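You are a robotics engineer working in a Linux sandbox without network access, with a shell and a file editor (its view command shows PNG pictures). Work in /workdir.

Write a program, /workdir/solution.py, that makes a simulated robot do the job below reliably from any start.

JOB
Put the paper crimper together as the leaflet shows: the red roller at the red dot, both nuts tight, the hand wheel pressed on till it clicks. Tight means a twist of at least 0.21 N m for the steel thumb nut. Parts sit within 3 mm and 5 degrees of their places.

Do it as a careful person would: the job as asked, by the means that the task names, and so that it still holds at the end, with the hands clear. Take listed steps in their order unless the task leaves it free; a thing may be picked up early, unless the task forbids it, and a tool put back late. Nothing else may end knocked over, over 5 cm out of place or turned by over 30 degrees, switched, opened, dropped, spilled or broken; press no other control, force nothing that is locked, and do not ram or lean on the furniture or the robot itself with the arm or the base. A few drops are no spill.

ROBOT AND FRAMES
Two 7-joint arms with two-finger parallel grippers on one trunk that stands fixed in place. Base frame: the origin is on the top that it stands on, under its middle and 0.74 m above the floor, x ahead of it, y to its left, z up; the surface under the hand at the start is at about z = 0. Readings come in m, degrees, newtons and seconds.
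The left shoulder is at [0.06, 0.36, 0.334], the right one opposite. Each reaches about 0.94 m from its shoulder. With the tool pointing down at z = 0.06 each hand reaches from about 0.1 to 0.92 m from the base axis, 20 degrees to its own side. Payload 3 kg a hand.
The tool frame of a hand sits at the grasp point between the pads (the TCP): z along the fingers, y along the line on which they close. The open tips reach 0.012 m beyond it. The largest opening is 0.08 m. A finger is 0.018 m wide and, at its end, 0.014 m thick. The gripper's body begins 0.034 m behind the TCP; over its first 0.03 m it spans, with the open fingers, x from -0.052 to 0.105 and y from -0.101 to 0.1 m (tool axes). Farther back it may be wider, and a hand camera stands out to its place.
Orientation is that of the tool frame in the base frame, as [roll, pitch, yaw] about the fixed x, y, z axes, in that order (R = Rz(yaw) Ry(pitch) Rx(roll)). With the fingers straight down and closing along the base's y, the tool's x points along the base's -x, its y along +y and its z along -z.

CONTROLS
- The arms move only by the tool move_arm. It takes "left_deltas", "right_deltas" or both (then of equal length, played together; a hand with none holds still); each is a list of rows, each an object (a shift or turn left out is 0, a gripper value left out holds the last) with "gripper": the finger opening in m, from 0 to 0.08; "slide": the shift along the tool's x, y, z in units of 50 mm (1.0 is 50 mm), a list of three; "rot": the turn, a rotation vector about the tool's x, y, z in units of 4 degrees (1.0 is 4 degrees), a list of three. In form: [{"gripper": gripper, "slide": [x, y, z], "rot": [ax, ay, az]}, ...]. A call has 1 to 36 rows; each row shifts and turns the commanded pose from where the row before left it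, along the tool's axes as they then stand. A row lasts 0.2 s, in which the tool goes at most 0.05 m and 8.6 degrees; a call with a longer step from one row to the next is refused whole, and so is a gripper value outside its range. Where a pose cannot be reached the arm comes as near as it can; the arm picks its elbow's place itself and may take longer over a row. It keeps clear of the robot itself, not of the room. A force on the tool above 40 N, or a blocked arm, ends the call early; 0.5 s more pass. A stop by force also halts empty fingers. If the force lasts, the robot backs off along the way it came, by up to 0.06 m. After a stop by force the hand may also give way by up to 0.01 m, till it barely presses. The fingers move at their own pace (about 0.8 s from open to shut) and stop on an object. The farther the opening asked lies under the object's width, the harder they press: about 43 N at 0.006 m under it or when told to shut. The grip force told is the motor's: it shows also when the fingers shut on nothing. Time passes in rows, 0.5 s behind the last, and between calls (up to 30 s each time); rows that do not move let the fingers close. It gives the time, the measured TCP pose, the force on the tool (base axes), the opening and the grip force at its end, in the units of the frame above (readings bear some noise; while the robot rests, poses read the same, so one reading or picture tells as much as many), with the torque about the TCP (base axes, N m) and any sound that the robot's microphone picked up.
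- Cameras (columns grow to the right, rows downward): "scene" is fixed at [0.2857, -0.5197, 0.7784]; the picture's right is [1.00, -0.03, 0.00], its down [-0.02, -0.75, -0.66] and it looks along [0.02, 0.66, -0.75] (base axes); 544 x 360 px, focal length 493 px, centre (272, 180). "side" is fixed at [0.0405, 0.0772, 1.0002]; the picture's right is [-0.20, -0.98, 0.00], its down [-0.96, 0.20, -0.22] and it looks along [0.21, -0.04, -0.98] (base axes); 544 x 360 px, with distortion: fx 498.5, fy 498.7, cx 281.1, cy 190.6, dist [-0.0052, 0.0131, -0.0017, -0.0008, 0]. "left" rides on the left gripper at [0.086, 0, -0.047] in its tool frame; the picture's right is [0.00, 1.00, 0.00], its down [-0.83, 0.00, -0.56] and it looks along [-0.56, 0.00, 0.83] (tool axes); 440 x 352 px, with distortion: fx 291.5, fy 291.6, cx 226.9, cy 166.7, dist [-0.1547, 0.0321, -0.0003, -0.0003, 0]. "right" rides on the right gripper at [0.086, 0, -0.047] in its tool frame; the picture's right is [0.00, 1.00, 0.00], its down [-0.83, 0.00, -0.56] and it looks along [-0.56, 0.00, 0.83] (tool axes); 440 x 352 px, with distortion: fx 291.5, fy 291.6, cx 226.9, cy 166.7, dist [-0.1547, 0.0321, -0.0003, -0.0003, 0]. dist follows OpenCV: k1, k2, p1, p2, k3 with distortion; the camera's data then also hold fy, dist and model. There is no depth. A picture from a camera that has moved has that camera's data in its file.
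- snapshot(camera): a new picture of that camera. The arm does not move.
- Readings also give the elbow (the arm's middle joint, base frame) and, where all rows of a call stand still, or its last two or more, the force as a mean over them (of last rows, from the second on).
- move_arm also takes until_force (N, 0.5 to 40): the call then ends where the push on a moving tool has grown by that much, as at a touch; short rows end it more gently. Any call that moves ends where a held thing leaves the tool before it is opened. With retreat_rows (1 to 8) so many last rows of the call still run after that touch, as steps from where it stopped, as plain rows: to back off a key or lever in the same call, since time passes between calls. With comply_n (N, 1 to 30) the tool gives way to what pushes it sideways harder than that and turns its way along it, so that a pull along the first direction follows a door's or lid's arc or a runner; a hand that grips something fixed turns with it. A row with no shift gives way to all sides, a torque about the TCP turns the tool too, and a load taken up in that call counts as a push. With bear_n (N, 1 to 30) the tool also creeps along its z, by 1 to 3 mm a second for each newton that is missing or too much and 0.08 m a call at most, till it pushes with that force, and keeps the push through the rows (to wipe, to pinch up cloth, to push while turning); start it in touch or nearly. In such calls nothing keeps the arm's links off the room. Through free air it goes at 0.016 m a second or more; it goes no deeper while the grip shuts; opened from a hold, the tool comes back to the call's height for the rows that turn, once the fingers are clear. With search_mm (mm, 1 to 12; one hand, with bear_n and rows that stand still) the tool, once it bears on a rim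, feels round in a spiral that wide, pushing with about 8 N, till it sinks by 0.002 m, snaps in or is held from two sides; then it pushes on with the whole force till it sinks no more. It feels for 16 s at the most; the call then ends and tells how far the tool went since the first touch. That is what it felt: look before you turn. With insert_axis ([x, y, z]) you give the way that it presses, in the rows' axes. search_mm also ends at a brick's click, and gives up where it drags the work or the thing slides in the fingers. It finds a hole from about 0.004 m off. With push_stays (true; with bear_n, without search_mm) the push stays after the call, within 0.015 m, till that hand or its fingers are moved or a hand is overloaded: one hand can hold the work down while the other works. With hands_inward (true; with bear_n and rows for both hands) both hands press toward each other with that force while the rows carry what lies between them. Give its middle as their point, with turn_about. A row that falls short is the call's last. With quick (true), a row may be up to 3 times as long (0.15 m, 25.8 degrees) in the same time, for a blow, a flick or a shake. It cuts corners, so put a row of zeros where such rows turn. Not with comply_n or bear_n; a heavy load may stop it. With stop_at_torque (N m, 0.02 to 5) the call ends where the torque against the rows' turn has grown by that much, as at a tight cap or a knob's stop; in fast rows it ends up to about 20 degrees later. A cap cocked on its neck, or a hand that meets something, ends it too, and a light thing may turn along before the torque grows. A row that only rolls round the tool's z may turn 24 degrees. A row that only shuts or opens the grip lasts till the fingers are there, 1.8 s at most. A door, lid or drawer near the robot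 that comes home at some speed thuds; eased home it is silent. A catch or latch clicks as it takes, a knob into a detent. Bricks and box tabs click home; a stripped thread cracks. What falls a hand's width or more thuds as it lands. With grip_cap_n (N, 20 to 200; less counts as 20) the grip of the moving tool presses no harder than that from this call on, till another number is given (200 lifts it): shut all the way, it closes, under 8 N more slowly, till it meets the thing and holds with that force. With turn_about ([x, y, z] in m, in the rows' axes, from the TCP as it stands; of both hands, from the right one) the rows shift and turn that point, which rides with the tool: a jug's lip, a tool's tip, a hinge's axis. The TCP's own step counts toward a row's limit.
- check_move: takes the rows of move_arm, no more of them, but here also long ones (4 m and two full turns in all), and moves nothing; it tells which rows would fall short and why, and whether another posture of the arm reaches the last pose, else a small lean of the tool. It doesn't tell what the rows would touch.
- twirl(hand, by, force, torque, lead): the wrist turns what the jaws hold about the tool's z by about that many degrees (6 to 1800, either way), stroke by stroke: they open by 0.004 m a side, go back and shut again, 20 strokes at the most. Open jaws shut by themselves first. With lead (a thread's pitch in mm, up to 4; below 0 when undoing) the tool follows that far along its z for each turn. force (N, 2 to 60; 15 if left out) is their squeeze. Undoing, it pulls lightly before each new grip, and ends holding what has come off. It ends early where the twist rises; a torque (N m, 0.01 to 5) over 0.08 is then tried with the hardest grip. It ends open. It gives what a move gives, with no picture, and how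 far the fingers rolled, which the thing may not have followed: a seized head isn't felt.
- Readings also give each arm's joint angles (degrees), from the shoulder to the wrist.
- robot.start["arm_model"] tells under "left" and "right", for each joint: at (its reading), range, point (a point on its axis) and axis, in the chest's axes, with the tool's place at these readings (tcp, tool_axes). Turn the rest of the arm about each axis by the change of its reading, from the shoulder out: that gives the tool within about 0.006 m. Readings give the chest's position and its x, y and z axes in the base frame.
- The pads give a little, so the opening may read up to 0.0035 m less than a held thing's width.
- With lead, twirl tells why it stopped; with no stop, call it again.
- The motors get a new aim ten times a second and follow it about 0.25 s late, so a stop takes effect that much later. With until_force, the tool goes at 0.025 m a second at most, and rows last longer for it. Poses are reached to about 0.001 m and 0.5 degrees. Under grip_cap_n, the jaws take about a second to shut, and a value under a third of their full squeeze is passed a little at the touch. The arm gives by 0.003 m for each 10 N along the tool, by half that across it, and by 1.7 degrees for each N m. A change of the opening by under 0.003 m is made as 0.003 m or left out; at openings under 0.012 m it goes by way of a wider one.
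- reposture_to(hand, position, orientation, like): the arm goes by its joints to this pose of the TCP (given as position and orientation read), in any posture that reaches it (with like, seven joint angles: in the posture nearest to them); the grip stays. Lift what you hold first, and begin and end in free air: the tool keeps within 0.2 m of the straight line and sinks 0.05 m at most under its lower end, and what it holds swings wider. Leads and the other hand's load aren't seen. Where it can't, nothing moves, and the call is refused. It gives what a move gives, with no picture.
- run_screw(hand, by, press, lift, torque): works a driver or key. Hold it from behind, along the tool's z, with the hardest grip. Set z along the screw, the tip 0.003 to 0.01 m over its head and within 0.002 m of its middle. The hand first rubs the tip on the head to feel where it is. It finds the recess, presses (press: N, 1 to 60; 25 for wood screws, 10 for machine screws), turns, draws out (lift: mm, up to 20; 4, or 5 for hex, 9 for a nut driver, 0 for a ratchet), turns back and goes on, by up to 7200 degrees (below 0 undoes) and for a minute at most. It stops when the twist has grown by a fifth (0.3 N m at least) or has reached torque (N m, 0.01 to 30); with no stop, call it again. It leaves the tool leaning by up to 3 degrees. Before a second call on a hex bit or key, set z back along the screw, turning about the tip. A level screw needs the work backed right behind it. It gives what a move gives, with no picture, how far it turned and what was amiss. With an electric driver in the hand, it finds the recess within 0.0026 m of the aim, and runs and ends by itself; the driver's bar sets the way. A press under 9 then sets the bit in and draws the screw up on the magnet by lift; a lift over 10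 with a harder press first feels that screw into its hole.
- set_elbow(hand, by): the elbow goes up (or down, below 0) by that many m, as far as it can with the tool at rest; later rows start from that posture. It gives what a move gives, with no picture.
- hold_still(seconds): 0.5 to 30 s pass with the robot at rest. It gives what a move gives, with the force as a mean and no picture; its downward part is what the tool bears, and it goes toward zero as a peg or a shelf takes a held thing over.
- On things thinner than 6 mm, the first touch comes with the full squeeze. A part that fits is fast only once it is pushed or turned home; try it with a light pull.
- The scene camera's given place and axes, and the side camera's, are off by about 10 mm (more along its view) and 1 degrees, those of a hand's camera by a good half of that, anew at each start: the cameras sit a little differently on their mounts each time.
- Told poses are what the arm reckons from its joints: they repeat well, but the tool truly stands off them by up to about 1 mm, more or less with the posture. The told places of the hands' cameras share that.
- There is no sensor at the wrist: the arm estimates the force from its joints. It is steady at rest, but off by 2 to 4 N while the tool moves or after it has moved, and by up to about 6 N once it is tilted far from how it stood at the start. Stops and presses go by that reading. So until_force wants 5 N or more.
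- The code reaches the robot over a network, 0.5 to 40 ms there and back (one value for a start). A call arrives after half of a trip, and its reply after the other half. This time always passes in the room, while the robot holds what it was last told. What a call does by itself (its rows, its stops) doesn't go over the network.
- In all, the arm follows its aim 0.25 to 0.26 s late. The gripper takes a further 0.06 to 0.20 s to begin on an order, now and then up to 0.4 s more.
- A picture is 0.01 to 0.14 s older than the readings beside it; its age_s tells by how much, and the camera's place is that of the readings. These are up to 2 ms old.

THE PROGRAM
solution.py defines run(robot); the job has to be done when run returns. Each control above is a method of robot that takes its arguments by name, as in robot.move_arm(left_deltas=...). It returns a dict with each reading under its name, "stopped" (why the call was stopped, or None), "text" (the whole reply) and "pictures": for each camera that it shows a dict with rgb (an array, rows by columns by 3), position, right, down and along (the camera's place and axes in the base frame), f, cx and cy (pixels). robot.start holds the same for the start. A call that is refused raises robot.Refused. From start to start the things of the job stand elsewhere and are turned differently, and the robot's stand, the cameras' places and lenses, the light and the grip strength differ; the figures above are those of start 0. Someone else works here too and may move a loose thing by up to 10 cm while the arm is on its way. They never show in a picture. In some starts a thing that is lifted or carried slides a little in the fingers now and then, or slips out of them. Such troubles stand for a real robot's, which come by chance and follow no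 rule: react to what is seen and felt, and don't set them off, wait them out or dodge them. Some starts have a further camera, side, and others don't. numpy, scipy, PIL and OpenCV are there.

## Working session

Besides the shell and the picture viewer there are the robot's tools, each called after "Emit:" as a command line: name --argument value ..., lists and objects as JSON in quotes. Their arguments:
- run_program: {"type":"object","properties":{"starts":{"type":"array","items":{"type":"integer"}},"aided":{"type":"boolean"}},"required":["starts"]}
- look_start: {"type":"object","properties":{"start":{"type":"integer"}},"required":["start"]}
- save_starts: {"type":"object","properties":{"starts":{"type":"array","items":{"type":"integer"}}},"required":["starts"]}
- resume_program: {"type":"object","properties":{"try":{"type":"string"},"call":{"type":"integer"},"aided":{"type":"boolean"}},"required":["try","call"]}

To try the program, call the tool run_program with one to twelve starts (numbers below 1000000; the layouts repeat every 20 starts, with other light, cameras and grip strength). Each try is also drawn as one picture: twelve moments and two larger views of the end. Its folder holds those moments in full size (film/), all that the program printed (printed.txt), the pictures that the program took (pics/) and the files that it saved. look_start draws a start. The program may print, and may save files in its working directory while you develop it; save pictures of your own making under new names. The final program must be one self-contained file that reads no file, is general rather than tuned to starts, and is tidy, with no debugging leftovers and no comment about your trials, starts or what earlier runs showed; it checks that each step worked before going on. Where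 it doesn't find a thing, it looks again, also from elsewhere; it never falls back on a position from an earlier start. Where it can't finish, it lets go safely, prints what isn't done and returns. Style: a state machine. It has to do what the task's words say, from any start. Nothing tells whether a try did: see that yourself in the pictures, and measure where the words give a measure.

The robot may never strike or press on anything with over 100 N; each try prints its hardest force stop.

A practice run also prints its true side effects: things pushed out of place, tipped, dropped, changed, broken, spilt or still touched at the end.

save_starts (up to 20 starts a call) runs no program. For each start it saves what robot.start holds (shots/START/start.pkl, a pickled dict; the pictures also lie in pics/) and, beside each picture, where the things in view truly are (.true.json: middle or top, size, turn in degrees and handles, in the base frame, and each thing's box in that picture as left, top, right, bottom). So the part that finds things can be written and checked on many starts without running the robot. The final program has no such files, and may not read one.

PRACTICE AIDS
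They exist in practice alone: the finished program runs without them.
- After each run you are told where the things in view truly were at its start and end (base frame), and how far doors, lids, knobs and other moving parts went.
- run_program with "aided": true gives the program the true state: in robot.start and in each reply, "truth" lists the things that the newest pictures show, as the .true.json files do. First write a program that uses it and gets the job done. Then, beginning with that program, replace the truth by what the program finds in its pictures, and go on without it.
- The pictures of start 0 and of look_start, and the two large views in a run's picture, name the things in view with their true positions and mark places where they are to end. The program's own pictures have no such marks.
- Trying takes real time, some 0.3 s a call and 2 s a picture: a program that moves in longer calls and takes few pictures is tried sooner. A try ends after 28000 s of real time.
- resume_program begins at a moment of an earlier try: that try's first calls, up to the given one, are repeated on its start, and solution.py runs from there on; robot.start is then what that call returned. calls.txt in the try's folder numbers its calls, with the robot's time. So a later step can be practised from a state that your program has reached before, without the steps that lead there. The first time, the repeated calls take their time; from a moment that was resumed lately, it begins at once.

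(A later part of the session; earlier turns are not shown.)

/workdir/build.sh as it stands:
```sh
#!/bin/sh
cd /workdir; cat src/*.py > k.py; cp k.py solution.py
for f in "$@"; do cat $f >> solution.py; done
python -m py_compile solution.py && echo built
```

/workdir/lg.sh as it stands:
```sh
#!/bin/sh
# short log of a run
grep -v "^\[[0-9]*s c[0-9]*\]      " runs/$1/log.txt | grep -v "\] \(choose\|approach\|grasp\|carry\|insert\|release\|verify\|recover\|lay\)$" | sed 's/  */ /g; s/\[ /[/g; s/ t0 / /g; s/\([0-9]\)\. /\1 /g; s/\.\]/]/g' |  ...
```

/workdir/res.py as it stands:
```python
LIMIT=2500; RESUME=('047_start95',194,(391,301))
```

Emit:
run_program --starts '[200,201,202,203,206,209,212,213,214,216,217,219]' --aided true

```text
start 200: the program ran to its end; ended at 1193 s after 515 calls; force stops 0; side effects: none; picture: runs/049_start200/film.png
truly, at the start (base frame, m): brass bush middle [0.299, 0.037, 0.026], turned 121.0 degrees; brass bush middle [0.245, 0.252, 0.008], turned -53.0 degrees; spacer sleeve middle [0.403, 0.319, 0.066], turned -89.0 degrees; idle roller middle [0.392, 0.102, 0.055], turned 166.0 degrees; brass bush middle [0.139, 0.121, 0.008], turned -125.0 degrees; brass bush middle [0.312, 0.104, 0.026], turned 16.0 degrees; spacer sleeve middle [0.356, -0.188, 0.066], turned -91.0 degrees; drive roller middle [0.324, -0.067, 0.062], turned -95.0 degrees; bearing plate middle [0.136, -0.014, 0.005], turned -123.0 degrees; steel thumb nut middle [0.255, 0.141, 0.009], turned -146.0 degrees; steel thumb nut middle [0.236, -0.04, 0.009], turned 131.0 degrees; hand wheel middle [0.391, 0.013, 0.014], turned -32.0 degrees; paper crimper leaflet middle [0.544, 0.085, 0.133], turned -91.0 degrees; brass thumb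 nut middle [0.408, -0.33, 0.009], turned 90.0 degrees; parts block middle [0.326, -0.157, 0.022], turned -91.0 degrees; letter s tile middle [0.343, -0.34, 0.013], turned -93.0 degrees
truly, at the end (base frame, m): brass bush middle [0.308, 0.091, 0.019], turned -76.0 degrees; brass bush middle [0.307, 0.091, 0.109], turned -129.0 degrees; spacer sleeve middle [0.308, 0.009, 0.058], turned -39.0 degrees; idle roller middle [0.308, 0.091, 0.062], turned -135.0 degrees; brass bush middle [0.308, 0.059, 0.109], turned 22.0 degrees; brass bush middle [0.308, 0.059, 0.019], turned -164.0 degrees; spacer sleeve middle [0.308, 0.141, 0.058], turned -61.0 degrees; drive roller middle [0.308, 0.059, 0.069], turned -96.0 degrees; bearing plate middle [0.308, 0.075, 0.103], turned 90.0 degrees; steel thumb nut middle [0.308, 0.009, 0.117], turned -148.0 degrees; steel thumb nut middle [0.308, 0.141, 0.117], turned 102.0 degrees; hand wheel middle [0.308, 0.059, 0.133], turned 178.0 degrees
lower bush: in place
carry: the bush is not in the hand
lower bush: in place
carry: the red roller is not in the hand
red roller: in place
idle roller: in place
sleeve: in place
sleeve: in place
carry: the plate is not in the hand
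upper bush: in place
carry: the bush is not in the hand
thumb nut: in place
thumb nut: in place
hand wheel: in place
The crimper is put together.

start 201: the program ran to its end; ended at 1186 s after 560 calls; force stops 0; side effects: none; picture: runs/049_start201/film.png
truly, at the start (base frame, m): brass bush middle [0.378, -0.003, 0.008], turned -138.0 degrees; brass bush middle [0.281, 0.294, 0.026], turned -114.0 degrees; spacer sleeve middle [0.429, 0.414, 0.066], turned -63.0 degrees; idle roller middle [0.353, 0.253, 0.055], turned -15.0 degrees; brass bush middle [0.313, 0.08, 0.008], turned 52.0 degrees; brass bush middle [0.466, 0.127, 0.008], turned 35.0 degrees; spacer sleeve middle [0.486, -0.125, 0.066], turned -91.0 degrees; drive roller middle [0.505, 0.08, 0.062], turned 88.0 degrees; bearing plate middle [0.18, -0.016, 0.005], turned -29.0 degrees; steel thumb nut middle [0.279, 0.287, 0.009], turned 23.0 degrees; steel thumb nut middle [0.341, -0.057, 0.009], turned 97.0 degrees; hand wheel middle [0.495, 0.191, 0.014], turned -9.0 degrees; paper crimper leaflet middle [0.642, 0.167, 0.133], turned -91.0 degrees; parts block middle [0.455, -0.094, 0.022], turned -91.0 degrees; parts block middle [0.415, 0.372, 0.022], turned -63.0 degrees
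truly, at the end (base frame, m): brass bush middle [0.408, 0.11, 0.109], turned -141.0 degrees; brass bush middle [0.408, 0.109, 0.019], turned -24.0 degrees; spacer sleeve middle [0.408, 0.192, 0.058], turned -23.0 degrees; idle roller middle [0.408, 0.14, 0.062], turned 55.0 degrees; brass bush middle [0.408, 0.141, 0.109], turned 140.0 degrees; brass bush middle [0.408, 0.14, 0.019], turned 156.0 degrees; spacer sleeve middle [0.408, 0.059, 0.058], turned -40.0 degrees; drive roller middle [0.408, 0.11, 0.069], turned 88.0 degrees; bearing plate middle [0.408, 0.126, 0.103], turned -90.0 degrees; steel thumb nut middle [0.408, 0.191, 0.117], turned -26.0 degrees; steel thumb nut middle [0.408, 0.059, 0.117], turned 69.0 degrees; hand wheel middle [0.408, 0.11, 0.133], turned 131.0 degrees
carry: the bush is not in the hand
lower bush: in place
lower bush: in place
carry: the red roller is not in the hand
red roller: in place
idle roller: in place
sleeve: in place
carry: the sleeve is not in the hand
carry: the plate is not in the hand
plate: in place
approach: the bush is no longer where it was
upper bush: in place
upper bush: in place
thumb nut: in place
thumb nut: in place
hand wheel: in place
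The crimper is put together.

start 202: the program ran to its end; ended at 1152 s after 528 calls; force stops 0; side effects: none; picture: runs/049_start202/film.png
truly, at the start (base frame, m): brass bush middle [0.294, 0.239, 0.008], turned -37.0 degrees; brass bush middle [0.311, 0.343, 0.008], turned -34.0 degrees; spacer sleeve middle [0.463, 0.335, 0.066], turned -73.0 degrees; idle roller middle [0.481, 0.276, 0.061], turned -73.0 degrees; brass bush middle [0.558, -0.193, 0.008], turned 5.0 degrees; brass bush middle [0.41, 0.109, 0.026], turned -33.0 degrees; spacer sleeve middle [0.476, -0.163, 0.066], turned -102.0 degrees; drive roller middle [0.489, -0.103, 0.068], turned -102.0 degrees; bearing plate middle [0.169, -0.02, 0.005], turned -156.0 degrees; steel thumb nut middle [0.472, 0.154, 0.009], turned -165.0 degrees; steel thumb nut middle [0.303, -0.048, 0.009], turned 103.0 degrees; hand wheel middle [0.494, 0.029, 0.014], turned 113.0 degrees; paper crimper leaflet middle [0.642, 0.076, 0.133], turned -90.0 degrees; parts block middle [0.443, 0.296, 0.022], turned -73.0 degrees; parts block middle [0.452, -0.127, 0.022], turned -102.0 degrees
truly, at the end (base frame, m): brass bush middle [0.408, 0.06, 0.109], turned -2.0 degrees; brass bush middle [0.408, 0.09, 0.019], turned -174.0 degrees; spacer sleeve middle [0.408, 0.141, 0.058], turned 130.0 degrees; idle roller middle [0.408, 0.09, 0.062], turned -4.0 degrees; brass bush middle [0.408, 0.091, 0.109], turned 45.0 degrees; brass bush middle [0.408, 0.06, 0.019], turned 82.0 degrees; spacer sleeve middle [0.408, 0.009, 0.058], turned -52.0 degrees; drive roller middle [0.408, 0.06, 0.069], turned -110.0 degrees; bearing plate middle [0.408, 0.076, 0.103], turned 90.0 degrees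; steel thumb nut middle [0.408, 0.141, 0.117], turned 77.0 degrees; steel thumb nut middle [0.408, 0.009, 0.117], turned 79.0 degrees; hand wheel middle [0.408, 0.06, 0.133], turned -46.0 degrees
lower bush: in place
lower bush: in place
carry: the red roller is not in the hand
red roller: in place
idle roller: in place
sleeve: in place
carry: the sleeve is not in the hand
carry: the sleeve is not in the hand
plate: in place
upper bush: in place
upper bush: in place
carry: the nut is not in the hand
thumb nut: in place
thumb nut: in place
hand wheel: in place
The crimper is put together.

start 203: the program ran to its end; ended at 1595 s after 790 calls; force stops 0; side effects: none; picture: runs/049_start203/film.png
truly, at the start (base frame, m): brass bush middle [0.275, 0.255, 0.008], turned -58.0 degrees; brass bush middle [0.472, 0.151, 0.008], turned 93.0 degrees; spacer sleeve middle [0.491, 0.42, 0.066], turned -98.0 degrees; idle roller middle [0.428, 0.267, 0.055], turned 3.0 degrees; brass bush middle [0.415, 0.144, 0.026], turned 54.0 degrees; brass bush middle [0.439, 0.189, 0.026], turned -82.0 degrees; spacer sleeve middle [0.491, -0.102, 0.066], turned -82.0 degrees; drive roller middle [0.473, 0.082, 0.062], turned -95.0 degrees; bearing plate middle [0.227, 0.289, 0.005], turned 80.0 degrees; steel thumb nut middle [0.349, 0.387, 0.009], turned -178.0 degrees; steel thumb nut middle [0.251, -0.008, 0.009], turned -80.0 degrees; hand wheel middle [0.499, 0.253, 0.014], turned -10.0 degrees; parts block middle [0.456, 0.393, 0.022], turned -98.0 degrees; paper crimper leaflet middle [0.646, 0.189, 0.133], turned -89.0 degrees; parts block middle [0.456, -0.075, 0.022], turned -82.0 degrees; heart tile middle [0.378, -0.183, 0.013], turned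 -86.0 degrees
truly, at the end (base frame, m): brass bush middle [0.408, 0.191, 0.109], turned -27.0 degrees; brass bush middle [0.408, 0.16, 0.109], turned 12.0 degrees; spacer sleeve middle [0.408, 0.241, 0.058], turned -69.0 degrees; idle roller middle [0.408, 0.191, 0.062], turned -126.0 degrees; brass bush middle [0.408, 0.16, 0.019], turned 4.0 degrees; brass bush middle [0.408, 0.191, 0.019], turned -82.0 degrees; spacer sleeve middle [0.408, 0.109, 0.058], turned 148.0 degrees; drive roller middle [0.408, 0.159, 0.069], turned -95.0 degrees; bearing plate middle [0.408, 0.175, 0.103], turned 90.0 degrees; steel thumb nut middle [0.408, 0.241, 0.117], turned 157.0 degrees; steel thumb nut middle [0.408, 0.109, 0.117], turned -101.0 degrees; hand wheel middle [0.408, 0.159, 0.133], turned -151.0 degrees
lower bush: in place
carry: the bush is not in the hand
lower bush: in place
carry: the red roller is not in the hand
red roller: in place
idle roller: in place
sleeve: in place
sleeve: in place
plate: in place
upper bush: in place
upper bush: in place
thumb nut: in place
thumb nut: in place
carry: the hand wheel is not in the hand
carry: the left arm finds no clear way
hand wheel: in place
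The crimper is put together.

start 206: the program ran to its end; ended at 1913 s after 933 calls; force stops 0; side effects: none; picture: runs/049_start206/film.png
truly, at the start (base frame, m): brass bush middle [0.339, 0.073, 0.026], turned -96.0 degrees; brass bush middle [0.325, 0.216, 0.008], turned 31.0 degrees; spacer sleeve middle [0.42, 0.324, 0.066], turned -87.0 degrees; idle roller middle [0.493, 0.354, 0.055], turned -18.0 degrees; brass bush middle [0.202, -0.097, 0.008], turned -28.0 degrees; brass bush middle [0.328, 0.013, 0.026], turned -115.0 degrees; spacer sleeve middle [0.335, -0.202, 0.066], turned -89.0 degrees; drive roller middle [0.397, 0.003, 0.062], turned -90.0 degrees; bearing plate middle [0.17, 0.092, 0.005], turned 33.0 degrees; steel thumb nut middle [0.197, 0.24, 0.009], turned -135.0 degrees; steel thumb nut middle [0.314, -0.061, 0.009], turned -125.0 degrees; hand wheel middle [0.421, 0.17, 0.014], turned -165.0 degrees; paper crimper leaflet middle [0.582, 0.067, 0.133], turned -88.0 degrees; parts block middle [0.391, 0.291, 0.022], turned -87.0 degrees; parts block middle [0.304, -0.171, 0.022], turned -89.0 degrees; heart tile middle [0.328, -0.283, 0.013], turned -86.0 degrees
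truly, at the end (base frame, m): brass bush middle [0.358, 0.091, 0.019], turned 63.0 degrees; brass bush middle [0.358, 0.091, 0.109], turned -19.0 degrees; spacer sleeve middle [0.358, 0.009, 0.058], turned -36.0 degrees; idle roller middle [0.358, 0.091, 0.062], turned -107.0 degrees; brass bush middle [0.358, 0.06, 0.019], turned 148.0 degrees; brass bush middle [0.358, 0.06, 0.109], turned 7.0 degrees; spacer sleeve middle [0.358, 0.142, 0.058], turned -60.0 degrees; drive roller middle [0.358, 0.06, 0.069], turned -114.0 degrees; bearing plate middle [0.358, 0.075, 0.103], turned -90.0 degrees; steel thumb nut middle [0.358, 0.141, 0.117], turned 85.0 degrees; steel thumb nut middle [0.358, 0.009, 0.117], turned -60.0 degrees; hand wheel middle [0.358, 0.06, 0.133], turned -155.0 degrees
lower bush: in place
lower bush: in place
carry: the red roller is not in the hand
carry: the red roller is not in the hand
red roller: in place
grasp: the left hand does not get up (stopped in row 8 (left hand): the held thing left the tool; the commanded pose is now the measured one)
idle roller: in place
carry: the sleeve is not in the hand
carry: the sleeve is not in the hand
sleeve: in place
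sleeve: in place
plate: in place
upper bush: in place
upper bush: in place
thumb nut: in place
approach: the nut is no longer where it was
thumb nut: in place
hand wheel: in place
The crimper is put together.

start 209: the program ran to its end; ended at 1417 s after 764 calls; force stops 0; side effects: none; picture: runs/049_start209/film.png
truly, at the start (base frame, m): brass bush middle [0.286, 0.323, 0.008], turned 129.0 degrees; brass bush middle [0.457, 0.019, 0.01], turned -60.0 degrees; spacer sleeve middle [0.417, 0.411, 0.066], turned -67.0 degrees; idle roller middle [0.491, 0.267, 0.055], turned -7.0 degrees; brass bush middle [0.407, 0.181, 0.026], turned 15.0 degrees; brass bush middle [0.3, -0.096, 0.018], turned -56.0 degrees; spacer sleeve middle [0.477, -0.079, 0.066], turned -88.0 degrees; drive roller middle [0.512, 0.091, 0.015], turned -11.0 degrees; bearing plate middle [0.284, -0.028, 0.005], turned 115.0 degrees; steel thumb nut middle [0.285, 0.253, 0.009], turned -106.0 degrees; steel thumb nut middle [0.412, 0.047, 0.009], turned 73.0 degrees; hand wheel middle [0.482, 0.137, 0.014], turned -147.0 degrees; paper crimper leaflet middle [0.639, 0.175, 0.133], turned -90.0 degrees; parts block middle [0.444, -0.05, 0.022], turned -88.0 degrees; parts block middle [0.4, 0.371, 0.022], turned -67.0 degrees; brass thumb nut middle [0.508, -0.23, 0.009], turned 90.0 degrees
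truly, at the end (base frame, m): brass bush middle [0.222, 0.077, 0.008], turned 26.0 degrees; brass bush middle [0.457, 0.019, 0.01], turned -60.0 degrees; spacer sleeve middle [0.408, 0.241, 0.058], turned -87.0 degrees; idle roller middle [0.417, -0.081, 0.061], turned 63.0 degrees; brass bush middle [0.401, 0.153, 0.027], turned 36.0 degrees; brass bush middle [0.408, 0.191, 0.019], turned -163.0 degrees; spacer sleeve middle [0.408, 0.109, 0.058], turned -37.0 degrees; drive roller middle [0.437, 0.183, 0.047], turned -35.0 degrees; bearing plate middle [0.477, 0.217, 0.055], turned 46.0 degrees; steel thumb nut middle [0.285, 0.253, 0.009], turned -106.0 degrees; steel thumb nut middle [0.412, 0.047, 0.009], turned 73.0 degrees; hand wheel middle [0.482, 0.138, 0.014], turned -146.0 degrees
lower bush: in place
lower bush: in place
carry: the red roller is not in the hand
carry: the red roller is not in the hand
red roller: in place
idle roller: in place
sleeve: in place
sleeve: in place
carry: the plate is not in the hand
choose: no red roller is found
inspect: no red roller shows where one was expected
insert: the right hand does not get down (stopped in row 5 (right hand): the force on the tool changed by as much as was asked; the commanded pose now lies on the row's line, as far along as the tool got)
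insert: the right hand does not get down (stopped in row 4 (right hand): the force on the tool changed by as much as was asked; the commanded pose now lies on the row's line, as far along as the tool got)
insert: the right hand does not get down (stopped in row 6 (right hand): the force on the tool changed by as much as was asked; the commanded pose now lies on the row's line, as far along as the tool got)
insert: the right hand does not get down (stopped in row 6 (right hand): the force on the tool changed by as much as was asked; the commanded pose now lies on the row's line, as far along as the tool got)
insert: the left hand does not get down (stopped in row 6 (left hand): the force on the tool changed by as much as was asked; the commanded pose now lies on the row's line, as far along as the tool got)
insert: the left hand does not get down (stopped in row 6 (left hand): the force on the tool changed by as much as was asked; the commanded pose now lies on the row's line, as far along as the tool got)
Not done: lower bush, red roller, idle roller, sleeve, sleeve, plate, upper bush, upper bush, thumb nut, thumb nut, hand wheel.

start 212: the program ran to its end; ended at 1566 s after 970 calls; force stops 0; side effects: none; picture: runs/049_start212/film.png
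truly, at the start (base frame, m): brass bush middle [0.36, 0.277, 0.008], turned 10.0 degrees; brass bush middle [0.283, 0.295, 0.008], turned -128.0 degrees; spacer sleeve middle [0.481, 0.358, 0.066], turned -81.0 degrees; idle roller middle [0.314, 0.119, 0.055], turned -112.0 degrees; brass bush middle [0.387, -0.202, 0.009], turned 3.0 degrees; brass bush middle [0.31, -0.108, 0.008], turned -100.0 degrees; spacer sleeve middle [0.486, -0.196, 0.066], turned -81.0 degrees; drive roller middle [0.496, -0.049, 0.062], turned -118.0 degrees; bearing plate middle [0.198, 0.031, 0.005], turned -103.0 degrees; steel thumb nut middle [0.317, 0.172, 0.009], turned -74.0 degrees; steel thumb nut middle [0.323, -0.178, 0.009], turned 8.0 degrees; hand wheel middle [0.484, 0.158, 0.014], turned -157.0 degrees; parts block middle [0.455, 0.322, 0.022], turned -81.0 degrees; paper crimper leaflet middle [0.645, -0.001, 0.133], turned -89.0 degrees; parts block middle [0.451, -0.171, 0.022], turned -81.0 degrees; heart tile middle [0.378, -0.283, 0.013], turned -86.0 degrees
truly, at the end (base frame, m): brass bush middle [0.408, 0.091, 0.019], turned 19.0 degrees; brass bush middle [0.408, 0.059, 0.109], turned 55.0 degrees; spacer sleeve middle [0.408, 0.141, 0.058], turned -50.0 degrees; idle roller middle [0.407, 0.091, 0.062], turned 139.0 degrees; brass bush middle [0.419, -0.365, 0.009], turned 109.0 degrees; brass bush middle [0.408, 0.059, 0.019], turned 8.0 degrees; spacer sleeve middle [0.408, 0.009, 0.058], turned 150.0 degrees; drive roller middle [0.408, 0.059, 0.069], turned -118.0 degrees; bearing plate middle [0.409, 0.075, 0.103], turned -90.0 degrees; steel thumb nut middle [0.315, 0.174, 0.009], turned -80.0 degrees; steel thumb nut middle [0.323, -0.178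, 0.009], turned 8.0 degrees; hand wheel middle [0.484, 0.158, 0.014], turned -157.0 degrees
lower bush: in place
carry: the bush is not in the hand
carry: the right arm was stopped on its way (stopped (right hand): the held thing left the tool; the commanded pose is now the measured one)
carry: the bush is not in the hand
carry: the left arm was stopped on its way (stopped (left hand): the held thing left the tool; the commanded pose is now the measured one)
lower bush: in place
red roller: in place
idle roller: in place
sleeve: in place
sleeve: in place
plate: in place
grasp: the right hand does not get up (stopped in row 7 (right hand): the held thing left the tool; the commanded pose is now the measured one)
upper bush: in place
choose: no bush is found
choose: no bush is found
choose: no bush is found
choose: no bush is found
choose: no bush is found
choose: no bush is found
choose: no bush is found
choose: no bush is found
choose: no bush is found
Not done: upper bush, thumb nut, thumb nut, hand wheel.

start 213: the program ran to its end; ended at 1184 s after 534 calls; force stops 0; side effects: none; picture: runs/049_start213/film.png
truly, at the start (base frame, m): brass bush middle [0.261, 0.245, 0.026], turned -126.0 degrees; brass bush middle [0.36, 0.375, 0.008], turned 134.0 degrees; spacer sleeve middle [0.461, 0.367, 0.066], turned -100.0 degrees; idle roller middle [0.391, 0.315, 0.061], turned -154.0 degrees; brass bush middle [0.224, 0.112, 0.008], turned -31.0 degrees; brass bush middle [0.337, -0.16, 0.008], turned -21.0 degrees; spacer sleeve middle [0.501, -0.13, 0.066], turned -89.0 degrees; drive roller middle [0.512, 0.026, 0.062], turned 166.0 degrees; bearing plate middle [0.28, 0.038, 0.005], turned 130.0 degrees; steel thumb nut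 middle [0.265, 0.251, 0.009], turned -150.0 degrees; steel thumb nut middle [0.314, -0.104, 0.009], turned 113.0 degrees; hand wheel middle [0.491, 0.122, 0.014], turned 124.0 degrees; paper crimper leaflet middle [0.648, 0.133, 0.133], turned -91.0 degrees; parts block middle [0.469, -0.1, 0.022], turned -89.0 degrees; parts block middle [0.425, 0.341, 0.022], turned -100.0 degrees; brass thumb nut middle [0.508, -0.28, 0.009], turned 90.0 degrees
truly, at the end (base frame, m): brass bush middle [0.408, 0.14, 0.109], turned -53.0 degrees; brass bush middle [0.409, 0.11, 0.109], turned 1.0 degrees; spacer sleeve middle [0.408, 0.06, 0.058], turned 129.0 degrees; idle roller middle [0.409, 0.141, 0.062], turned 96.0 degrees; brass bush middle [0.408, 0.11, 0.019], turned -103.0 degrees; brass bush middle [0.408, 0.141, 0.019], turned -130.0 degrees; spacer sleeve middle [0.408, 0.191, 0.058], turned -55.0 degrees; drive roller middle [0.408, 0.11, 0.069], turned 166.0 degrees; bearing plate middle [0.409, 0.125, 0.103], turned 90.0 degrees; steel thumb nut middle [0.408, 0.191, 0.117], turned 166.0 degrees; steel thumb nut middle [0.408, 0.059, 0.117], turned 88.0 degrees; hand wheel middle [0.408, 0.11, 0.133], turned -46.0 degrees
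carry: the bush is not in the hand
lower bush: in place
carry: the bush is not in the hand
approach: the bush is no longer where it was
lower bush: in place
carry: the red roller is not in the hand
red roller: in place
idle roller: in place
sleeve: in place
carry: the sleeve is not in the hand
plate: in place
upper bush: in place
upper bush: in place
thumb nut: in place
thumb nut: in place
hand wheel: in place
The crimper is put together.

start 214: the program ran to its end; ended at 1295 s after 602 calls; force stops 0; side effects: none; picture: runs/049_start214/film.png
truly, at the start (base frame, m): brass bush middle [0.349, 0.028, 0.008], turned -68.0 degrees; brass bush middle [0.377, 0.371, 0.008], turned -18.0 degrees; spacer sleeve middle [0.479, 0.316, 0.066], turned -90.0 degrees; idle roller middle [0.509, 0.147, 0.055], turned 12.0 degrees; brass bush middle [0.425, 0.052, 0.026], turned 97.0 degrees; brass bush middle [0.263, -0.054, 0.008], turned -56.0 degrees; spacer sleeve middle [0.485, -0.129, 0.066], turned -60.0 degrees; drive roller middle [0.494, 0.008, 0.062], turned 102.0 degrees; bearing plate middle [0.234, 0.101, 0.005], turned -141.0 degrees; steel thumb nut middle [0.282, 0.304, 0.009], turned 78.0 degrees; steel thumb nut middle [0.225, -0.07, 0.009], turned -57.0 degrees; hand wheel middle [0.494, 0.067, 0.014], turned 90.0 degrees; paper crimper leaflet middle [0.642, 0.087, 0.133], turned -90.0 degrees; parts block middle [0.443, -0.118, 0.022], turned -60.0 degrees; parts block middle [0.448, 0.285, 0.022], turned -90.0 degrees; brass thumb nut middle [0.508, -0.33, 0.009], turned 90.0 degrees
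truly, at the end (base frame, m): brass bush middle [0.408, 0.091, 0.109], turned 123.0 degrees; brass bush middle [0.408, 0.06, 0.109], turned 24.0 degrees; spacer sleeve middle [0.408, 0.142, 0.058], turned 135.0 degrees; idle roller middle [0.407, 0.091, 0.062], turned 82.0 degrees; brass bush middle [0.408, 0.06, 0.019], turned 117.0 degrees; brass bush middle [0.408, 0.091, 0.019], turned -166.0 degrees; spacer sleeve middle [0.408, 0.01, 0.058], turned -10.0 degrees; drive roller middle [0.407, 0.06, 0.069], turned 100.0 degrees; bearing plate middle [0.408, 0.076, 0.103], turned -90.0 degrees; steel thumb nut middle [0.408, 0.009, 0.117], turned 32.0 degrees; steel thumb nut middle [0.408, 0.141, 0.117], turned -85.0 degrees; hand wheel middle [0.407, 0.06, 0.133], turned -90.0 degrees
lower bush: in place
lower bush: in place
carry: the red roller is not in the hand
carry: the right hand did not arrive (stopped in row 5 (right hand): the held thing left the tool; the commanded pose is now the measured one)
carry: the red roller is not in the hand
red roller: in place
carry: the idle roller is not in the hand
idle roller: in place
sleeve: in place
carry: the sleeve is not in the hand
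sleeve: in place
plate: in place
upper bush: in place
grasp: the right hand does not get up (stopped in row 7 (right hand): the held thing left the tool; the commanded pose is now the measured one)
upper bush: in place
thumb nut: in place
thumb nut: in place
hand wheel: in place
The crimper is put together.

start 216: the program ran to its end; ended at 1298 s after 594 calls; force stops 0; side effects: none; picture: runs/049_start216/film.png
truly, at the start (base frame, m): brass bush middle [0.321, 0.415, 0.008], turned -6.0 degrees; brass bush middle [0.248, 0.114, 0.008], turned 39.0 degrees; spacer sleeve middle [0.429, 0.366, 0.066], turned -90.0 degrees; idle roller middle [0.262, 0.313, 0.055], turned -39.0 degrees; brass bush middle [0.235, -0.078, 0.026], turned -126.0 degrees; brass bush middle [0.296, 0.009, 0.008], turned 1.0 degrees; spacer sleeve middle [0.37, -0.151, 0.066], turned -111.0 degrees; drive roller middle [0.451, 0.021, 0.062], turned 172.0 degrees; bearing plate middle [0.181, 0.163, 0.005], turned 120.0 degrees; steel thumb nut middle [0.415, 0.237, 0.009], turned 49.0 degrees; steel thumb nut middle [0.232, -0.089, 0.009], turned 145.0 degrees; hand wheel middle [0.441, 0.171, 0.014], turned -82.0 degrees; paper crimper leaflet middle [0.589, 0.134, 0.133], turned -89.0 degrees; parts block middle [0.398, 0.335, 0.022], turned -90.0 degrees; parts block middle [0.352, -0.111, 0.022], turned -111.0 degrees
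truly, at the end (base frame, m): brass bush middle [0.358, 0.141, 0.109], turned -8.0 degrees; brass bush middle [0.358, 0.11, 0.109], turned 81.0 degrees; spacer sleeve middle [0.358, 0.191, 0.058], turned 75.0 degrees; idle roller middle [0.357, 0.141, 0.062], turned 33.0 degrees; brass bush middle [0.358, 0.11, 0.019], turned -67.0 degrees; brass bush middle [0.358, 0.14, 0.019], turned -104.0 degrees; spacer sleeve middle [0.358, 0.06, 0.058], turned -55.0 degrees; drive roller middle [0.357, 0.11, 0.069], turned 173.0 degrees; bearing plate middle [0.358, 0.126, 0.103], turned 90.0 degrees; steel thumb nut middle [0.358, 0.059, 0.117], turned 23.0 degrees; steel thumb nut middle [0.358, 0.191, 0.117], turned 115.0 degrees; hand wheel middle [0.357, 0.11, 0.133], turned 67.0 degrees
lower bush: in place
lower bush: in place
carry: the red roller is not in the hand
red roller: in place
carry: the idle roller is not in the hand
carry: the idle roller is not in the hand
sleeve: in place
sleeve: in place
carry: the plate is not in the hand
plate: in place
upper bush: in place
upper bush: in place
thumb nut: in place
grasp: the right hand does not get up (stopped in row 7 (right hand): the held thing left the tool; the commanded pose is now the measured one)
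thumb nut: in place
hand wheel: in place
The crimper is put together.

start 217: the program ran to its end; ended at 1580 s after 771 calls; force stops 0; side effects: none; picture: runs/049_start217/film.png
truly, at the start (base frame, m): brass bush middle [0.239, 0.182, 0.008], turned -110.0 degrees; brass bush middle [0.334, 0.092, 0.01], turned 94.0 degrees; spacer sleeve middle [0.483, 0.322, 0.066], turned -95.0 degrees; idle roller middle [0.461, 0.121, 0.055], turned 90.0 degrees; brass bush middle [0.412, -0.071, 0.008], turned -18.0 degrees; brass bush middle [0.462, 0.166, 0.008], turned -42.0 degrees; spacer sleeve middle [0.469, -0.163, 0.066], turned -83.0 degrees; drive roller middle [0.431, -0.237, 0.062], turned 158.0 degrees; bearing plate middle [0.185, 0.109, 0.005], turned -13.0 degrees; steel thumb nut middle [0.327, 0.231, 0.009], turned -130.0 degrees; steel thumb nut middle [0.338, -0.049, 0.009], turned 163.0 degrees; hand wheel middle [0.491, 0.012, 0.014], turned -166.0 degrees; paper crimper leaflet middle [0.637, 0.061, 0.133], turned -91.0 degrees; parts block middle [0.434, -0.135, 0.022], turned -83.0 degrees; parts block middle [0.449, 0.294, 0.022], turned -95.0 degrees; brass thumb nut middle [0.508, -0.33, 0.009], turned 90.0 degrees
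truly, at the end (base frame, m): brass bush middle [0.408, 0.06, 0.019], turned -151.0 degrees; brass bush middle [0.408, 0.06, 0.109], turned 27.0 degrees; spacer sleeve middle [0.408, 0.141, 0.058], turned 158.0 degrees; idle roller middle [0.408, 0.091, 0.062], turned 160.0 degrees; brass bush middle [0.408, 0.091, 0.109], turned -101.0 degrees; brass bush middle [0.408, 0.091, 0.019], turned -152.0 degrees; spacer sleeve middle [0.407, 0.009, 0.058], turned -33.0 degrees; drive roller middle [0.408, 0.06, 0.069], turned 158.0 degrees; bearing plate middle [0.408, 0.075, 0.103], turned -90.0 degrees; steel thumb nut middle [0.408, 0.141, 0.117], turned -156.0 degrees; steel thumb nut middle [0.408, 0.009, 0.117], turned 127.0 degrees; hand wheel middle [0.408, 0.06, 0.133], turned 54.0 degrees
lower bush: in place
lower bush: in place
red roller: in place
carry: the idle roller is not in the hand
idle roller: in place
sleeve: in place
carry: the sleeve is not in the hand
plate: in place
upper bush: in place
approach: the bush is no longer where it was
lay: the right hand does not get down (stopped in row 2 (right hand): the held thing left the tool; the commanded pose is now the measured one)
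upper bush: in place
thumb nut: in place
carry: the nut is not in the hand
thumb nut: in place
hand wheel: in place
The crimper is put together.

start 219: the program ran to its end; ended at 1242 s after 598 calls; force stops 0; side effects: none; picture: runs/049_start219/film.png
truly, at the start (base frame, m): brass bush middle [0.343, 0.305, 0.008], turned 116.0 degrees; brass bush middle [0.49, 0.234, 0.008], turned -4.0 degrees; spacer sleeve middle [0.486, 0.368, 0.066], turned -92.0 degrees; idle roller middle [0.458, 0.155, 0.055], turned 126.0 degrees; brass bush middle [0.356, 0.079, 0.008], turned 156.0 degrees; brass bush middle [0.31, 0.21, 0.008], turned -175.0 degrees; spacer sleeve middle [0.473, -0.107, 0.066], turned -94.0 degrees; drive roller middle [0.317, -0.022, 0.015], turned -94.0 degrees; bearing plate middle [0.247, 0.086, 0.005], turned -95.0 degrees; steel thumb nut middle [0.293, 0.256, 0.009], turned -106.0 degrees; steel thumb nut middle [0.26, -0.083, 0.009], turned 52.0 degrees; hand wheel middle [0.486, 0.032, 0.014], turned 77.0 degrees; paper crimper leaflet middle [0.639, 0.09, 0.133], turned -88.0 degrees; parts block middle [0.444, -0.074, 0.022], turned -94.0 degrees; parts block middle [0.454, 0.338, 0.022], turned -92.0 degrees; brass thumb nut middle [0.508, -0.28, 0.009], turned 90.0 degrees
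truly, at the end (base frame, m): brass bush middle [0.408, 0.109, 0.019], turned -173.0 degrees; brass bush middle [0.408, 0.11, 0.109], turned 40.0 degrees; spacer sleeve middle [0.408, 0.192, 0.058], turned 86.0 degrees; idle roller middle [0.408, 0.141, 0.062], turned -164.0 degrees; brass bush middle [0.408, 0.141, 0.019], turned -165.0 degrees; brass bush middle [0.408, 0.141, 0.109], turned 146.0 degrees; spacer sleeve middle [0.408, 0.059, 0.058], turned -44.0 degrees; drive roller middle [0.407, 0.109, 0.069], turned 73.0 degrees; bearing plate middle [0.408, 0.126, 0.103], turned -90.0 degrees; steel thumb nut middle [0.408, 0.059, 0.117], turned -140.0 degrees; steel thumb nut middle [0.408, 0.191, 0.117], turned 27.0 degrees; hand wheel middle [0.408, 0.11, 0.133], turned 64.0 degrees
lower bush: in place
lower bush: in place
red roller: in place
idle roller: in place
sleeve: in place
carry: the sleeve is not in the hand
sleeve: in place
carry: the plate is not in the hand
carry: the plate is not in the hand
plate: in place
carry: the bush is not in the hand
upper bush: in place
approach: the bush is no longer where it was
upper bush: in place
thumb nut: in place
thumb nut: in place
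hand wheel: in place
The crimper is put together.
```

```bash
cd /workdir; ./lg.sh 049_start212 600 | grep -v "over seat\|true seat\| err \|sag\|seating 0.[3-9]\|walls" | cut -c1-200 | head -48
```

```text
[0s c0] begin
[458s c34] PLAN 87s right bush[310.5 -108.8 8 ] s0.69 -> ('lower bush', -15.5) cost 3.7 hold [0 0 14] | yaw-0 pit-0 o35 c0.9 | yaw110 pit-0 o35 c1.6
[532s c56] PLAN 40s right bush[360.5 276.4 8 ] s0.65 -> ('lower bush', 15.5) cost 4.2 hold [0 0 14] | yaw-0 pit-0 o35 c0.3 | yaw120 pit-0 o35 c2.7
[548s c71] DROPPED bush [394.5 143.2 197.3] 0.85
[549s c73] SETBACK the bush is not in the hand
[549s c73] survey
[619s c93] PLAN 23s right bush[283.5 294.2 8 ] s0.64 -> ('lower bush', 15.5) cost 4.7 hold [-4 0 14] | yaw40 pit-8 o35 c0.8 | yaw-60 pit-8 o35 c1.8
[635s c106] survey
[693s c126] PLAN 13s right bush[387.6 -203.5 9.3] t57 s0.54 -> table[270 -5 9.3] t57 cost 3.7 hold [0 -1.2 8.5] | yaw10 pit0 o36 c2.5 | yaw40 pit0 o36 c0.6
[693s c126] inspect
[730s c140] PLAN 15s right bush[387.1 -202.9 9.3] t57 s0.59 -> table[270 -5 9.3] t57 cost 3.5 hold [0 -1.2 8.5] | yaw10 pit0 o36 c2.4 | yaw45 pit0 o36 c0.6
[747s c155] DROPPED bush [327.7 -102 193.3] 0.85
[749s c157] SETBACK the bush is not in the hand
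[749s c157] survey
[814s c191] PLAN 22s left idle roller[314.3 118.9 55 ] s0.52 -> table[491.5 296.5 61 ] cost 1.4 hold [0 0 49] | yaw-0 pit-0 o22 c1.2 | yaw-0 pit-0 o22 c0.0
[835s c209] inspect
[896s c220] PLAN 43s left bush[303.8 148.3 8 ] t180 s0.54 -> table[270 -95 12.5] t110 cost 9.2 hold [-2.8 0 9.8] | yaw-120 pit-44 o35 c2.1 | yaw-90 pit26 o35 c4.0
[896s c220] inspect
[953s c234] PLAN 29s right bush[390.8 310 8 ] t180 s0.53 -> table[270 -95 12.5] t110 cost 11.3 hold [-0.4 0 9.6] | yaw10 pit24 o35 c2.9 | yaw90 pit-46 o35 c4.7
[953s c234] inspect
[1010s c250] PLAN 28s left bush[303.6 149.2 8 ] t180 s0.58 -> table[270 -95 12.5] t110 cost 9.2 hold [-2.8 0 9.8] | yaw-120 pit-44 o35 c2.1 | yaw-90 pit26 o35 c4.0
[1025s c268] POSTURE OFF [24.7 0.1 -24.9 -0.1 -0.5 0.2 0.4]
[1032s c273] inspect
[1038s c282] POSTURE OFF [13.7 0 -13.6 0.1 0.9 -0.3 -0.5]
[1046s c291] PLAN 1s left bush[278.3 -92.3 10.4] t90 s0.58 -> table[270 -95 9.6] t21 cost 7.2 hold [-3.2 0 7.4] | yaw90 pit24 o35 c2.0 | yaw90 pit-45 o35 c4.8
[1058s c306] survey
[1102s c339] PLAN 3s right bush[330.1 -97.1 9.3] t57 s0.39 -> table[270 -95 8.7] t7 cost 4.0 hold [1.7 0 9.1] | yaw67 pit-28 o35 c2.5 | yaw180 pit22 o35 c1.1
[1102s c339] inspect
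[1120s c355] PLAN 3s left bush[332.4 -92.9 10.4] t90 s0.63 -> table[270 -95 9.6] t21 cost 10.1 hold [2.7 0 12.7] | yaw-139 pit-40 o35 c2.3 | yaw180 pit29 o35 c5.2
[1142s c378] inspect
[1147s c387] POSTURE OFF [13.2 -0 -13.1 0.2 1 -0.4 -0.7]
[1158s c396] PLAN 4s left bush[276.1 -96.4 8 ] s0.67 -> ('lower bush', 15.5) cost 3.0 hold [0 0 14] | yaw-0 pit-0 o35 c0.4 | yaw-110 pit-0 o35 c1.4
[1182s c418] PLAN 0s left red roller[496.6 -49.3 62 ] s0.69 -> ('red roller', -15.5) cost 0.2 hold [0 0 47] | yaw-0 pit-0 o22 c0.0 | yaw-0 pit-0 o22 c0.0
[1201s c440] PLAN 1s left idle roller[492.2 296.8 61 ] s0.48 -> ('idle roller', 15.5) cost 0.2 hold [0 0 49] | yaw-0 pit-0 o22 c0.0 | yaw-110 pit-0 o22 c0.0
[1220s c462] PLAN 1s left sleeve[486.8 -196.8 66 ] s0.85 -> ('sleeve', -66) cost 1.7 hold [0 0 39] | yaw-0 pit-0 o32 c0.0 | yaw-130 pit-0 o32 c1.3
[1240s c484] PLAN 1s left sleeve[481.8 358.2 66 ] s0.78 -> ('sleeve', 66) cost 1.8 hold [0 0 39] | yaw-0 pit-0 o32 c0.0 | yaw30 pit-0 o32 c1.4
[1261s c506] PLAN 1s right plate[198.3 30 5 ] s0.70 -> ('plate', 0) cost 2.6 hold [39 0 8.5] | yaw77 pit-0 o54 c0.1 | yaw90 pit-0 o54 c0.0
[1291s c530] PLAN 9s right bush[390.8 310 8 ] t180 s0.55 -> table[255 70 12.5] t110 cost 9.5 hold [-0.4 0 9.6] | yaw10 pit24 o35 c2.6 | yaw-90 pit-46 o35 c4.7
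[1314s c550] inspect
[1317s c555] POSTURE OFF [-12.8 -0 12.8 0.2 -1 -0 0.6]
[1321s c561] POSTURE OFF [-14.9 -0.1 15 0.1 0.2 -0.2 -0 ]
[1324s c567] POSTURE OFF [-19.9 -0.2 20 0.1 0.4 -0.3 -0.2]
[1335s c570] PLAN 7s right bush[257.8 67.7 10.4] t90 s0.60 -> table[225 -5 9.6] t21 cost 6.6 hold [2.5 0 10.9] | yaw90 pit-44 o35 c2.4 | yaw135 pit25 o35 c3.7
[1344s c582] SETBACK the right hand does not get up (stopped in row 7 (right hand): the held thing left the tool; the commanded pose is now the measured one)
[1346s c584] survey
[1388s c620] PLAN 8s left bush[265.7 68.2 10.4] t90 s0.46 -> table[225 -5 9.6] t21 cost 7.5 hold [-3.2 0 9.9] | yaw-87 pit24 o35 c2.6 | yaw-45 pit-45 o35 c4.4
[1388s c620] inspect
[1413s c636] PLAN 9s right bush[265.5 68.9 10.4] t90 s0.56 -> table[225 -5 9.6] t21 cost 8.1 hold [2.5 0 10.9] | yaw91 pit-44 o35 c2.3 | yaw135 pit25 o35 c3.7
```

```bash
cd /workdir && ./lg.sh 049_start209 600 | grep -v "over seat\|true seat\| err \|sag\|seating 0.[3-9]" | sed -n '/DROPPED plate/,$p' | sed 's/walls.*90.[0-9] //; s/nut\[[^;]*;//g' | cut -c1-330
```

```text
[1111s c343] DROPPED plate [408.7 175.3 171.2] 0.59
[1113s c345] SETBACK the plate is not in the hand
[1114s c347] survey
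[1143s c381] seating 0.13 red roller[408.7 160.2 69 ] s1.00 14
[1149s c391] seating 0.13 red roller[408.7 160.2 69 ] s1.00 17
[1166s c391] hand wheel[482.6 138.5 13.5] s0.52; bush[286.4 323.4 8 ] s0.71; bush[458.3 18.8 10.4] t90 s0.41;   idle roller[408.7 191.2 62 ] s1.00; sleeve[408.8 109.7 58 ] s1.00; sleeve[408.5 241.7 58 ] s1.00
[1166s c391] SETBACK no red roller is found
[1166s c391] survey
[1228s c424] hand wheel[482.6 138.7 13.5] s0.52; bush[286.3 323.2 8 ] s0.71; bush[458.2 19 10.4] t90 s0.41;   idle roller[407.2 192.7 62 ] s1.00; sleeve[408.9 109 58 ] s1.00; sleeve[408.3 241.1 58 ] s1.00; red roller[440.5 176.2 48.3] t64 s0.24
[1231s c424] PLAN 3s left red roller[440.5 176.2 48.3] t64 s0.24 -> ('red roller', -15.5) cost 5.2 hold [8.7 0 45.3] | yaw29 pit-48 o22 c2.3 | yaw-120 pit16 o22 c0.4
[1231s c424] inspect
[1255s c440] SETBACK no red roller shows where one was expected
[1258s c442] survey
[1316s c476] seating 0.05 bush[408.7 160.2 19 ] s1.00 14
[1328s c492] seating 0.04 bush[408.7 160.2 19 ] s1.00 17
[1350s c492] hand wheel[482.4 138.5 13.5] s0.52; bush[286.3 323.4 8 ] s0.71; bush[458 19.5 10.4] t90 s0.41;   idle roller[407.2 192.9 62 ] s1.00; sleeve[408.7 109.1 58 ] s1.00; sleeve[408.4 241.1 58 ] s1.00
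[1382s c492] PLAN 32s left idle roller[407.2 192.9 62 ] s1.00 -> table[415.5 -80.9 61 ] cost 0.4 hold [0 0 49] | yaw-0 pit-0 o22 c0.2 | yaw-0 pit-0 o22 c0.0
[1405s c512] inspect
[1413s c523] hand wheel[482.4 138.5 13.5] s0.52; bush[286.3 323.4 8 ] s0.71; bush[458 19.5 10.4] t90 s0.41;   sleeve[408.7 109.1 58 ] s1.00; sleeve[408.4 241.1 58 ] s1.00; idle roller[417.5 -80.8 61.2] s0.46
[1422s c523] PLAN 9s right bush[286.3 323.4 8 ] s0.71 -> ('lower bush', -15.5) cost 6.2 hold [-0.5 0 14 ] | yaw30 pit-8 o35 c1.1 | yaw60 pit-8 o35 c2.4
[1439s c541] SETBACK the right hand does not get down (stopped in row 5 (right hand): the force on the tool changed by as much as was asked; the commanded pose now lies on the row's line, as far along as the tool got)
[1449s c549] inspect
[1458s c564] POSTURE OFF [-15.8 -0.1 15.8 0.1 0.2 -0.2 0 ]
[1461s c567] hand wheel[482.4 138.5 13.5] s0.52; bush[458 19.5 10.4] t90 s0.41;   sleeve[408.7 109.1 58 ] s1.00; sleeve[408.4 241.1 58 ] s1.00; idle roller[417.5 -80.8 61.2] s0.46; bush[255 71.2 8 ] s0.69
[1466s c567] PLAN 5s right bush[255 71.2 8 ] s0.69 -> ('lower bush', -15.5) cost 3.8 hold [-0.5 0 14 ] | yaw-0 pit-8 o35 c0.2 | yaw120 pit-8 o35 c2.4
[1480s c584] SETBACK the right hand does not get down (stopped in row 4 (right hand): the force on the tool changed by as much as was asked; the commanded pose now lies on the row's line, as far along as the tool got)
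[1491s c592] inspect
[1500s c607] POSTURE OFF [-15.1 0 15.1 -0.2 0.4 0.3 -0.4]
[1502s c610] hand wheel[482.4 138.5 13.5] s0.52; bush[458 19.5 10.4] t90 s0.41;   sleeve[408.7 109.1 58 ] s1.00; sleeve[408.4 241.1 58 ] s1.00; idle roller[417.5 -80.8 61.2] s0.46; bush[255 70.4 8 ] s0.69
[1509s c610] PLAN 7s right bush[255 70.4 8 ] s0.69 -> ('lower bush', -15.5) cost 5.1 hold [4 0 14] | yaw60 pit8 o35 c0.2 | yaw-130 pit8 o35 c2.8
[1527s c627] SETBACK the right hand does not get down (stopped in row 6 (right hand): the force on the tool changed by as much as was asked; the commanded pose now lies on the row's line, as far along as the tool got)
[1542s c635] inspect
[1553s c653] hand wheel[482.4 138.5 13.5] s0.52; bush[458 19.5 10.4] t90 s0.41;   sleeve[408.7 109.1 58 ] s1.00; sleeve[408.4 241.1 58 ] s1.00; idle roller[417.5 -80.8 61.2] s0.46; bush[254.7 160.7 8 ] s0.66
[1570s c653] PLAN 17s right bush[254.7 160.7 8 ] s0.66 -> ('lower bush', -15.5) cost 6.6 hold [-4 0 14] | yaw100 pit-8 o35 c0.6 | yaw40 pit-8 o35 c3.9
[1585s c670] SETBACK the right hand does not get down (stopped in row 6 (right hand): the force on the tool changed by as much as was asked; the commanded pose now lies on the row's line, as far along as the tool got)
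[1592s c678] inspect
[1601s c696] hand wheel[482.4 138.5 13.5] s0.52; bush[458 19.5 10.4] t90 s0.41;   sleeve[408.7 109.1 58 ] s1.00; sleeve[408.4 241.1 58 ] s1.00; idle roller[417.5 -80.8 61.2] s0.46; bush[255.7 70.5 8 ] s0.69
[1607s c696] PLAN 6s left bush[255.7 70.5 8 ] s0.69 -> ('lower bush', -15.5) cost 5.6 hold [-0.5 0 14 ] | yaw-50 pit-8 o35 c0.5 | yaw60 pit-8 o35 c2.4
[1620s c715] SETBACK the left hand does not get down (stopped in row 6 (left hand): the force on the tool changed by as much as was asked; the commanded pose now lies on the row's line, as far along as the tool got)
[1628s c723] inspect
[1638s c741] hand wheel[482.4 138.5 13.5] s0.52; bush[458 19.5 10.4] t90 s0.41;   sleeve[408.7 109.1 58 ] s1.00; sleeve[408.4 241.1 58 ] s1.00; idle roller[417.5 -80.8 61.2] s0.46; bush[255.2 69.5 8 ] s0.72
[1644s c741] PLAN 7s left bush[255.2 69.5 8 ] s0.72 -> ('lower bush', -15.5) cost 5.4 hold [4 0 14] | yaw130 pit8 o35 c0.9 | yaw-130 pit8 o35 c2.4
[1659s c758] SETBACK the left hand does not get down (stopped in row 6 (left hand): the force on the tool changed by as much as was asked; the commanded pose now lies on the row's line, as far along as the tool got)
[1659s c758] give_up
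[1661s c761] finish
[1662s c764] END cpu 414
```

View /workdir/runs/049_start209/film.png

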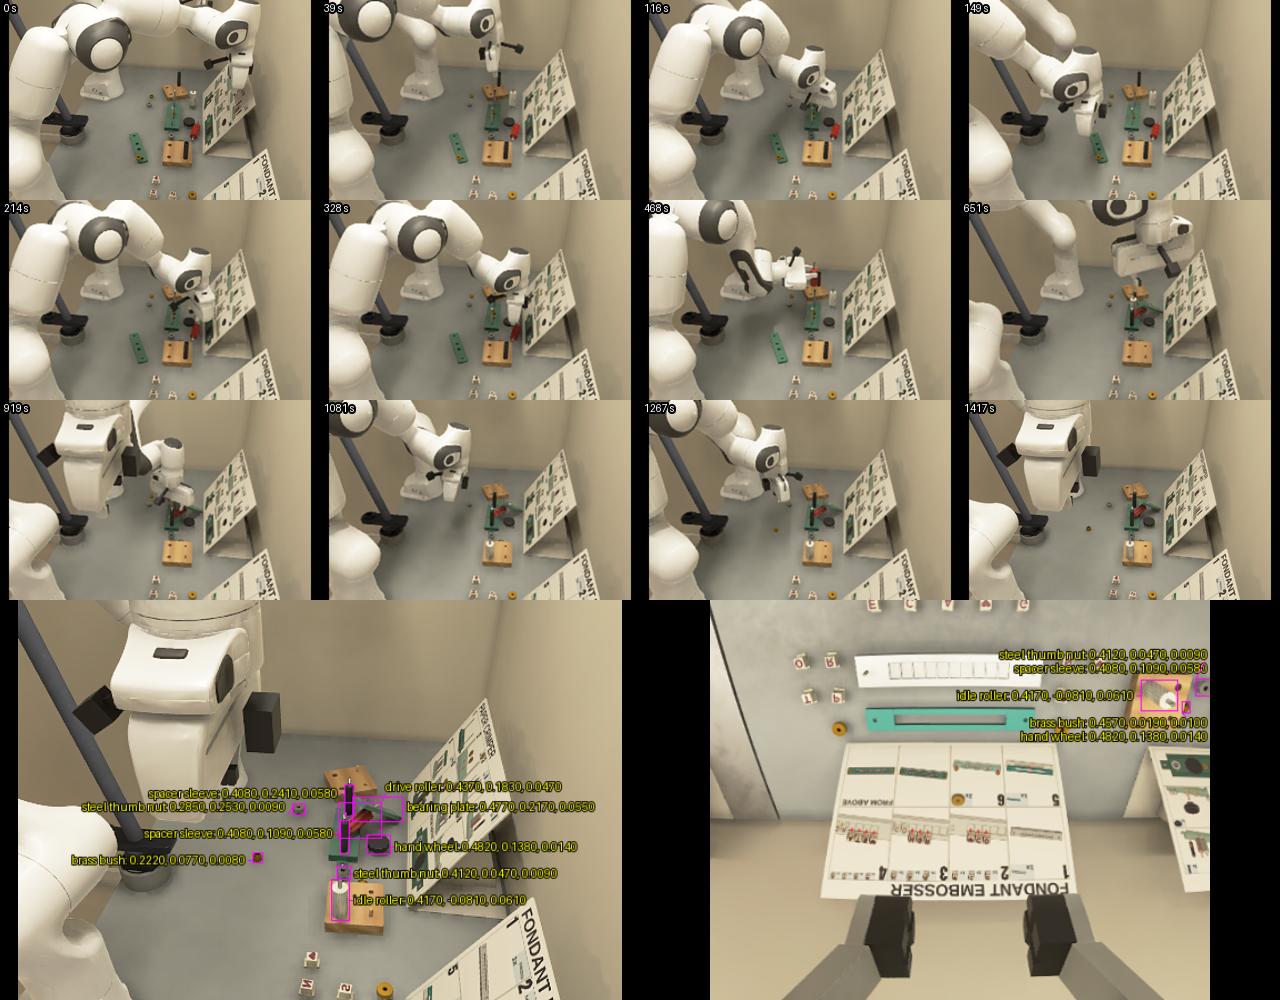

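```bash
cd /workdir && grep -n "no bush" runs/049_start212/log.txt | head -3; echo "LIMIT=2500; RESUME=('049_start212',698)" > res.py && ./build.sh dev.py res.py
```

```text
653:[1474s c698]   SETBACK no bush is found
680:[1505s c734]   SETBACK no bush is found
704:[1533s c767]   SETBACK no bush is found
built
```

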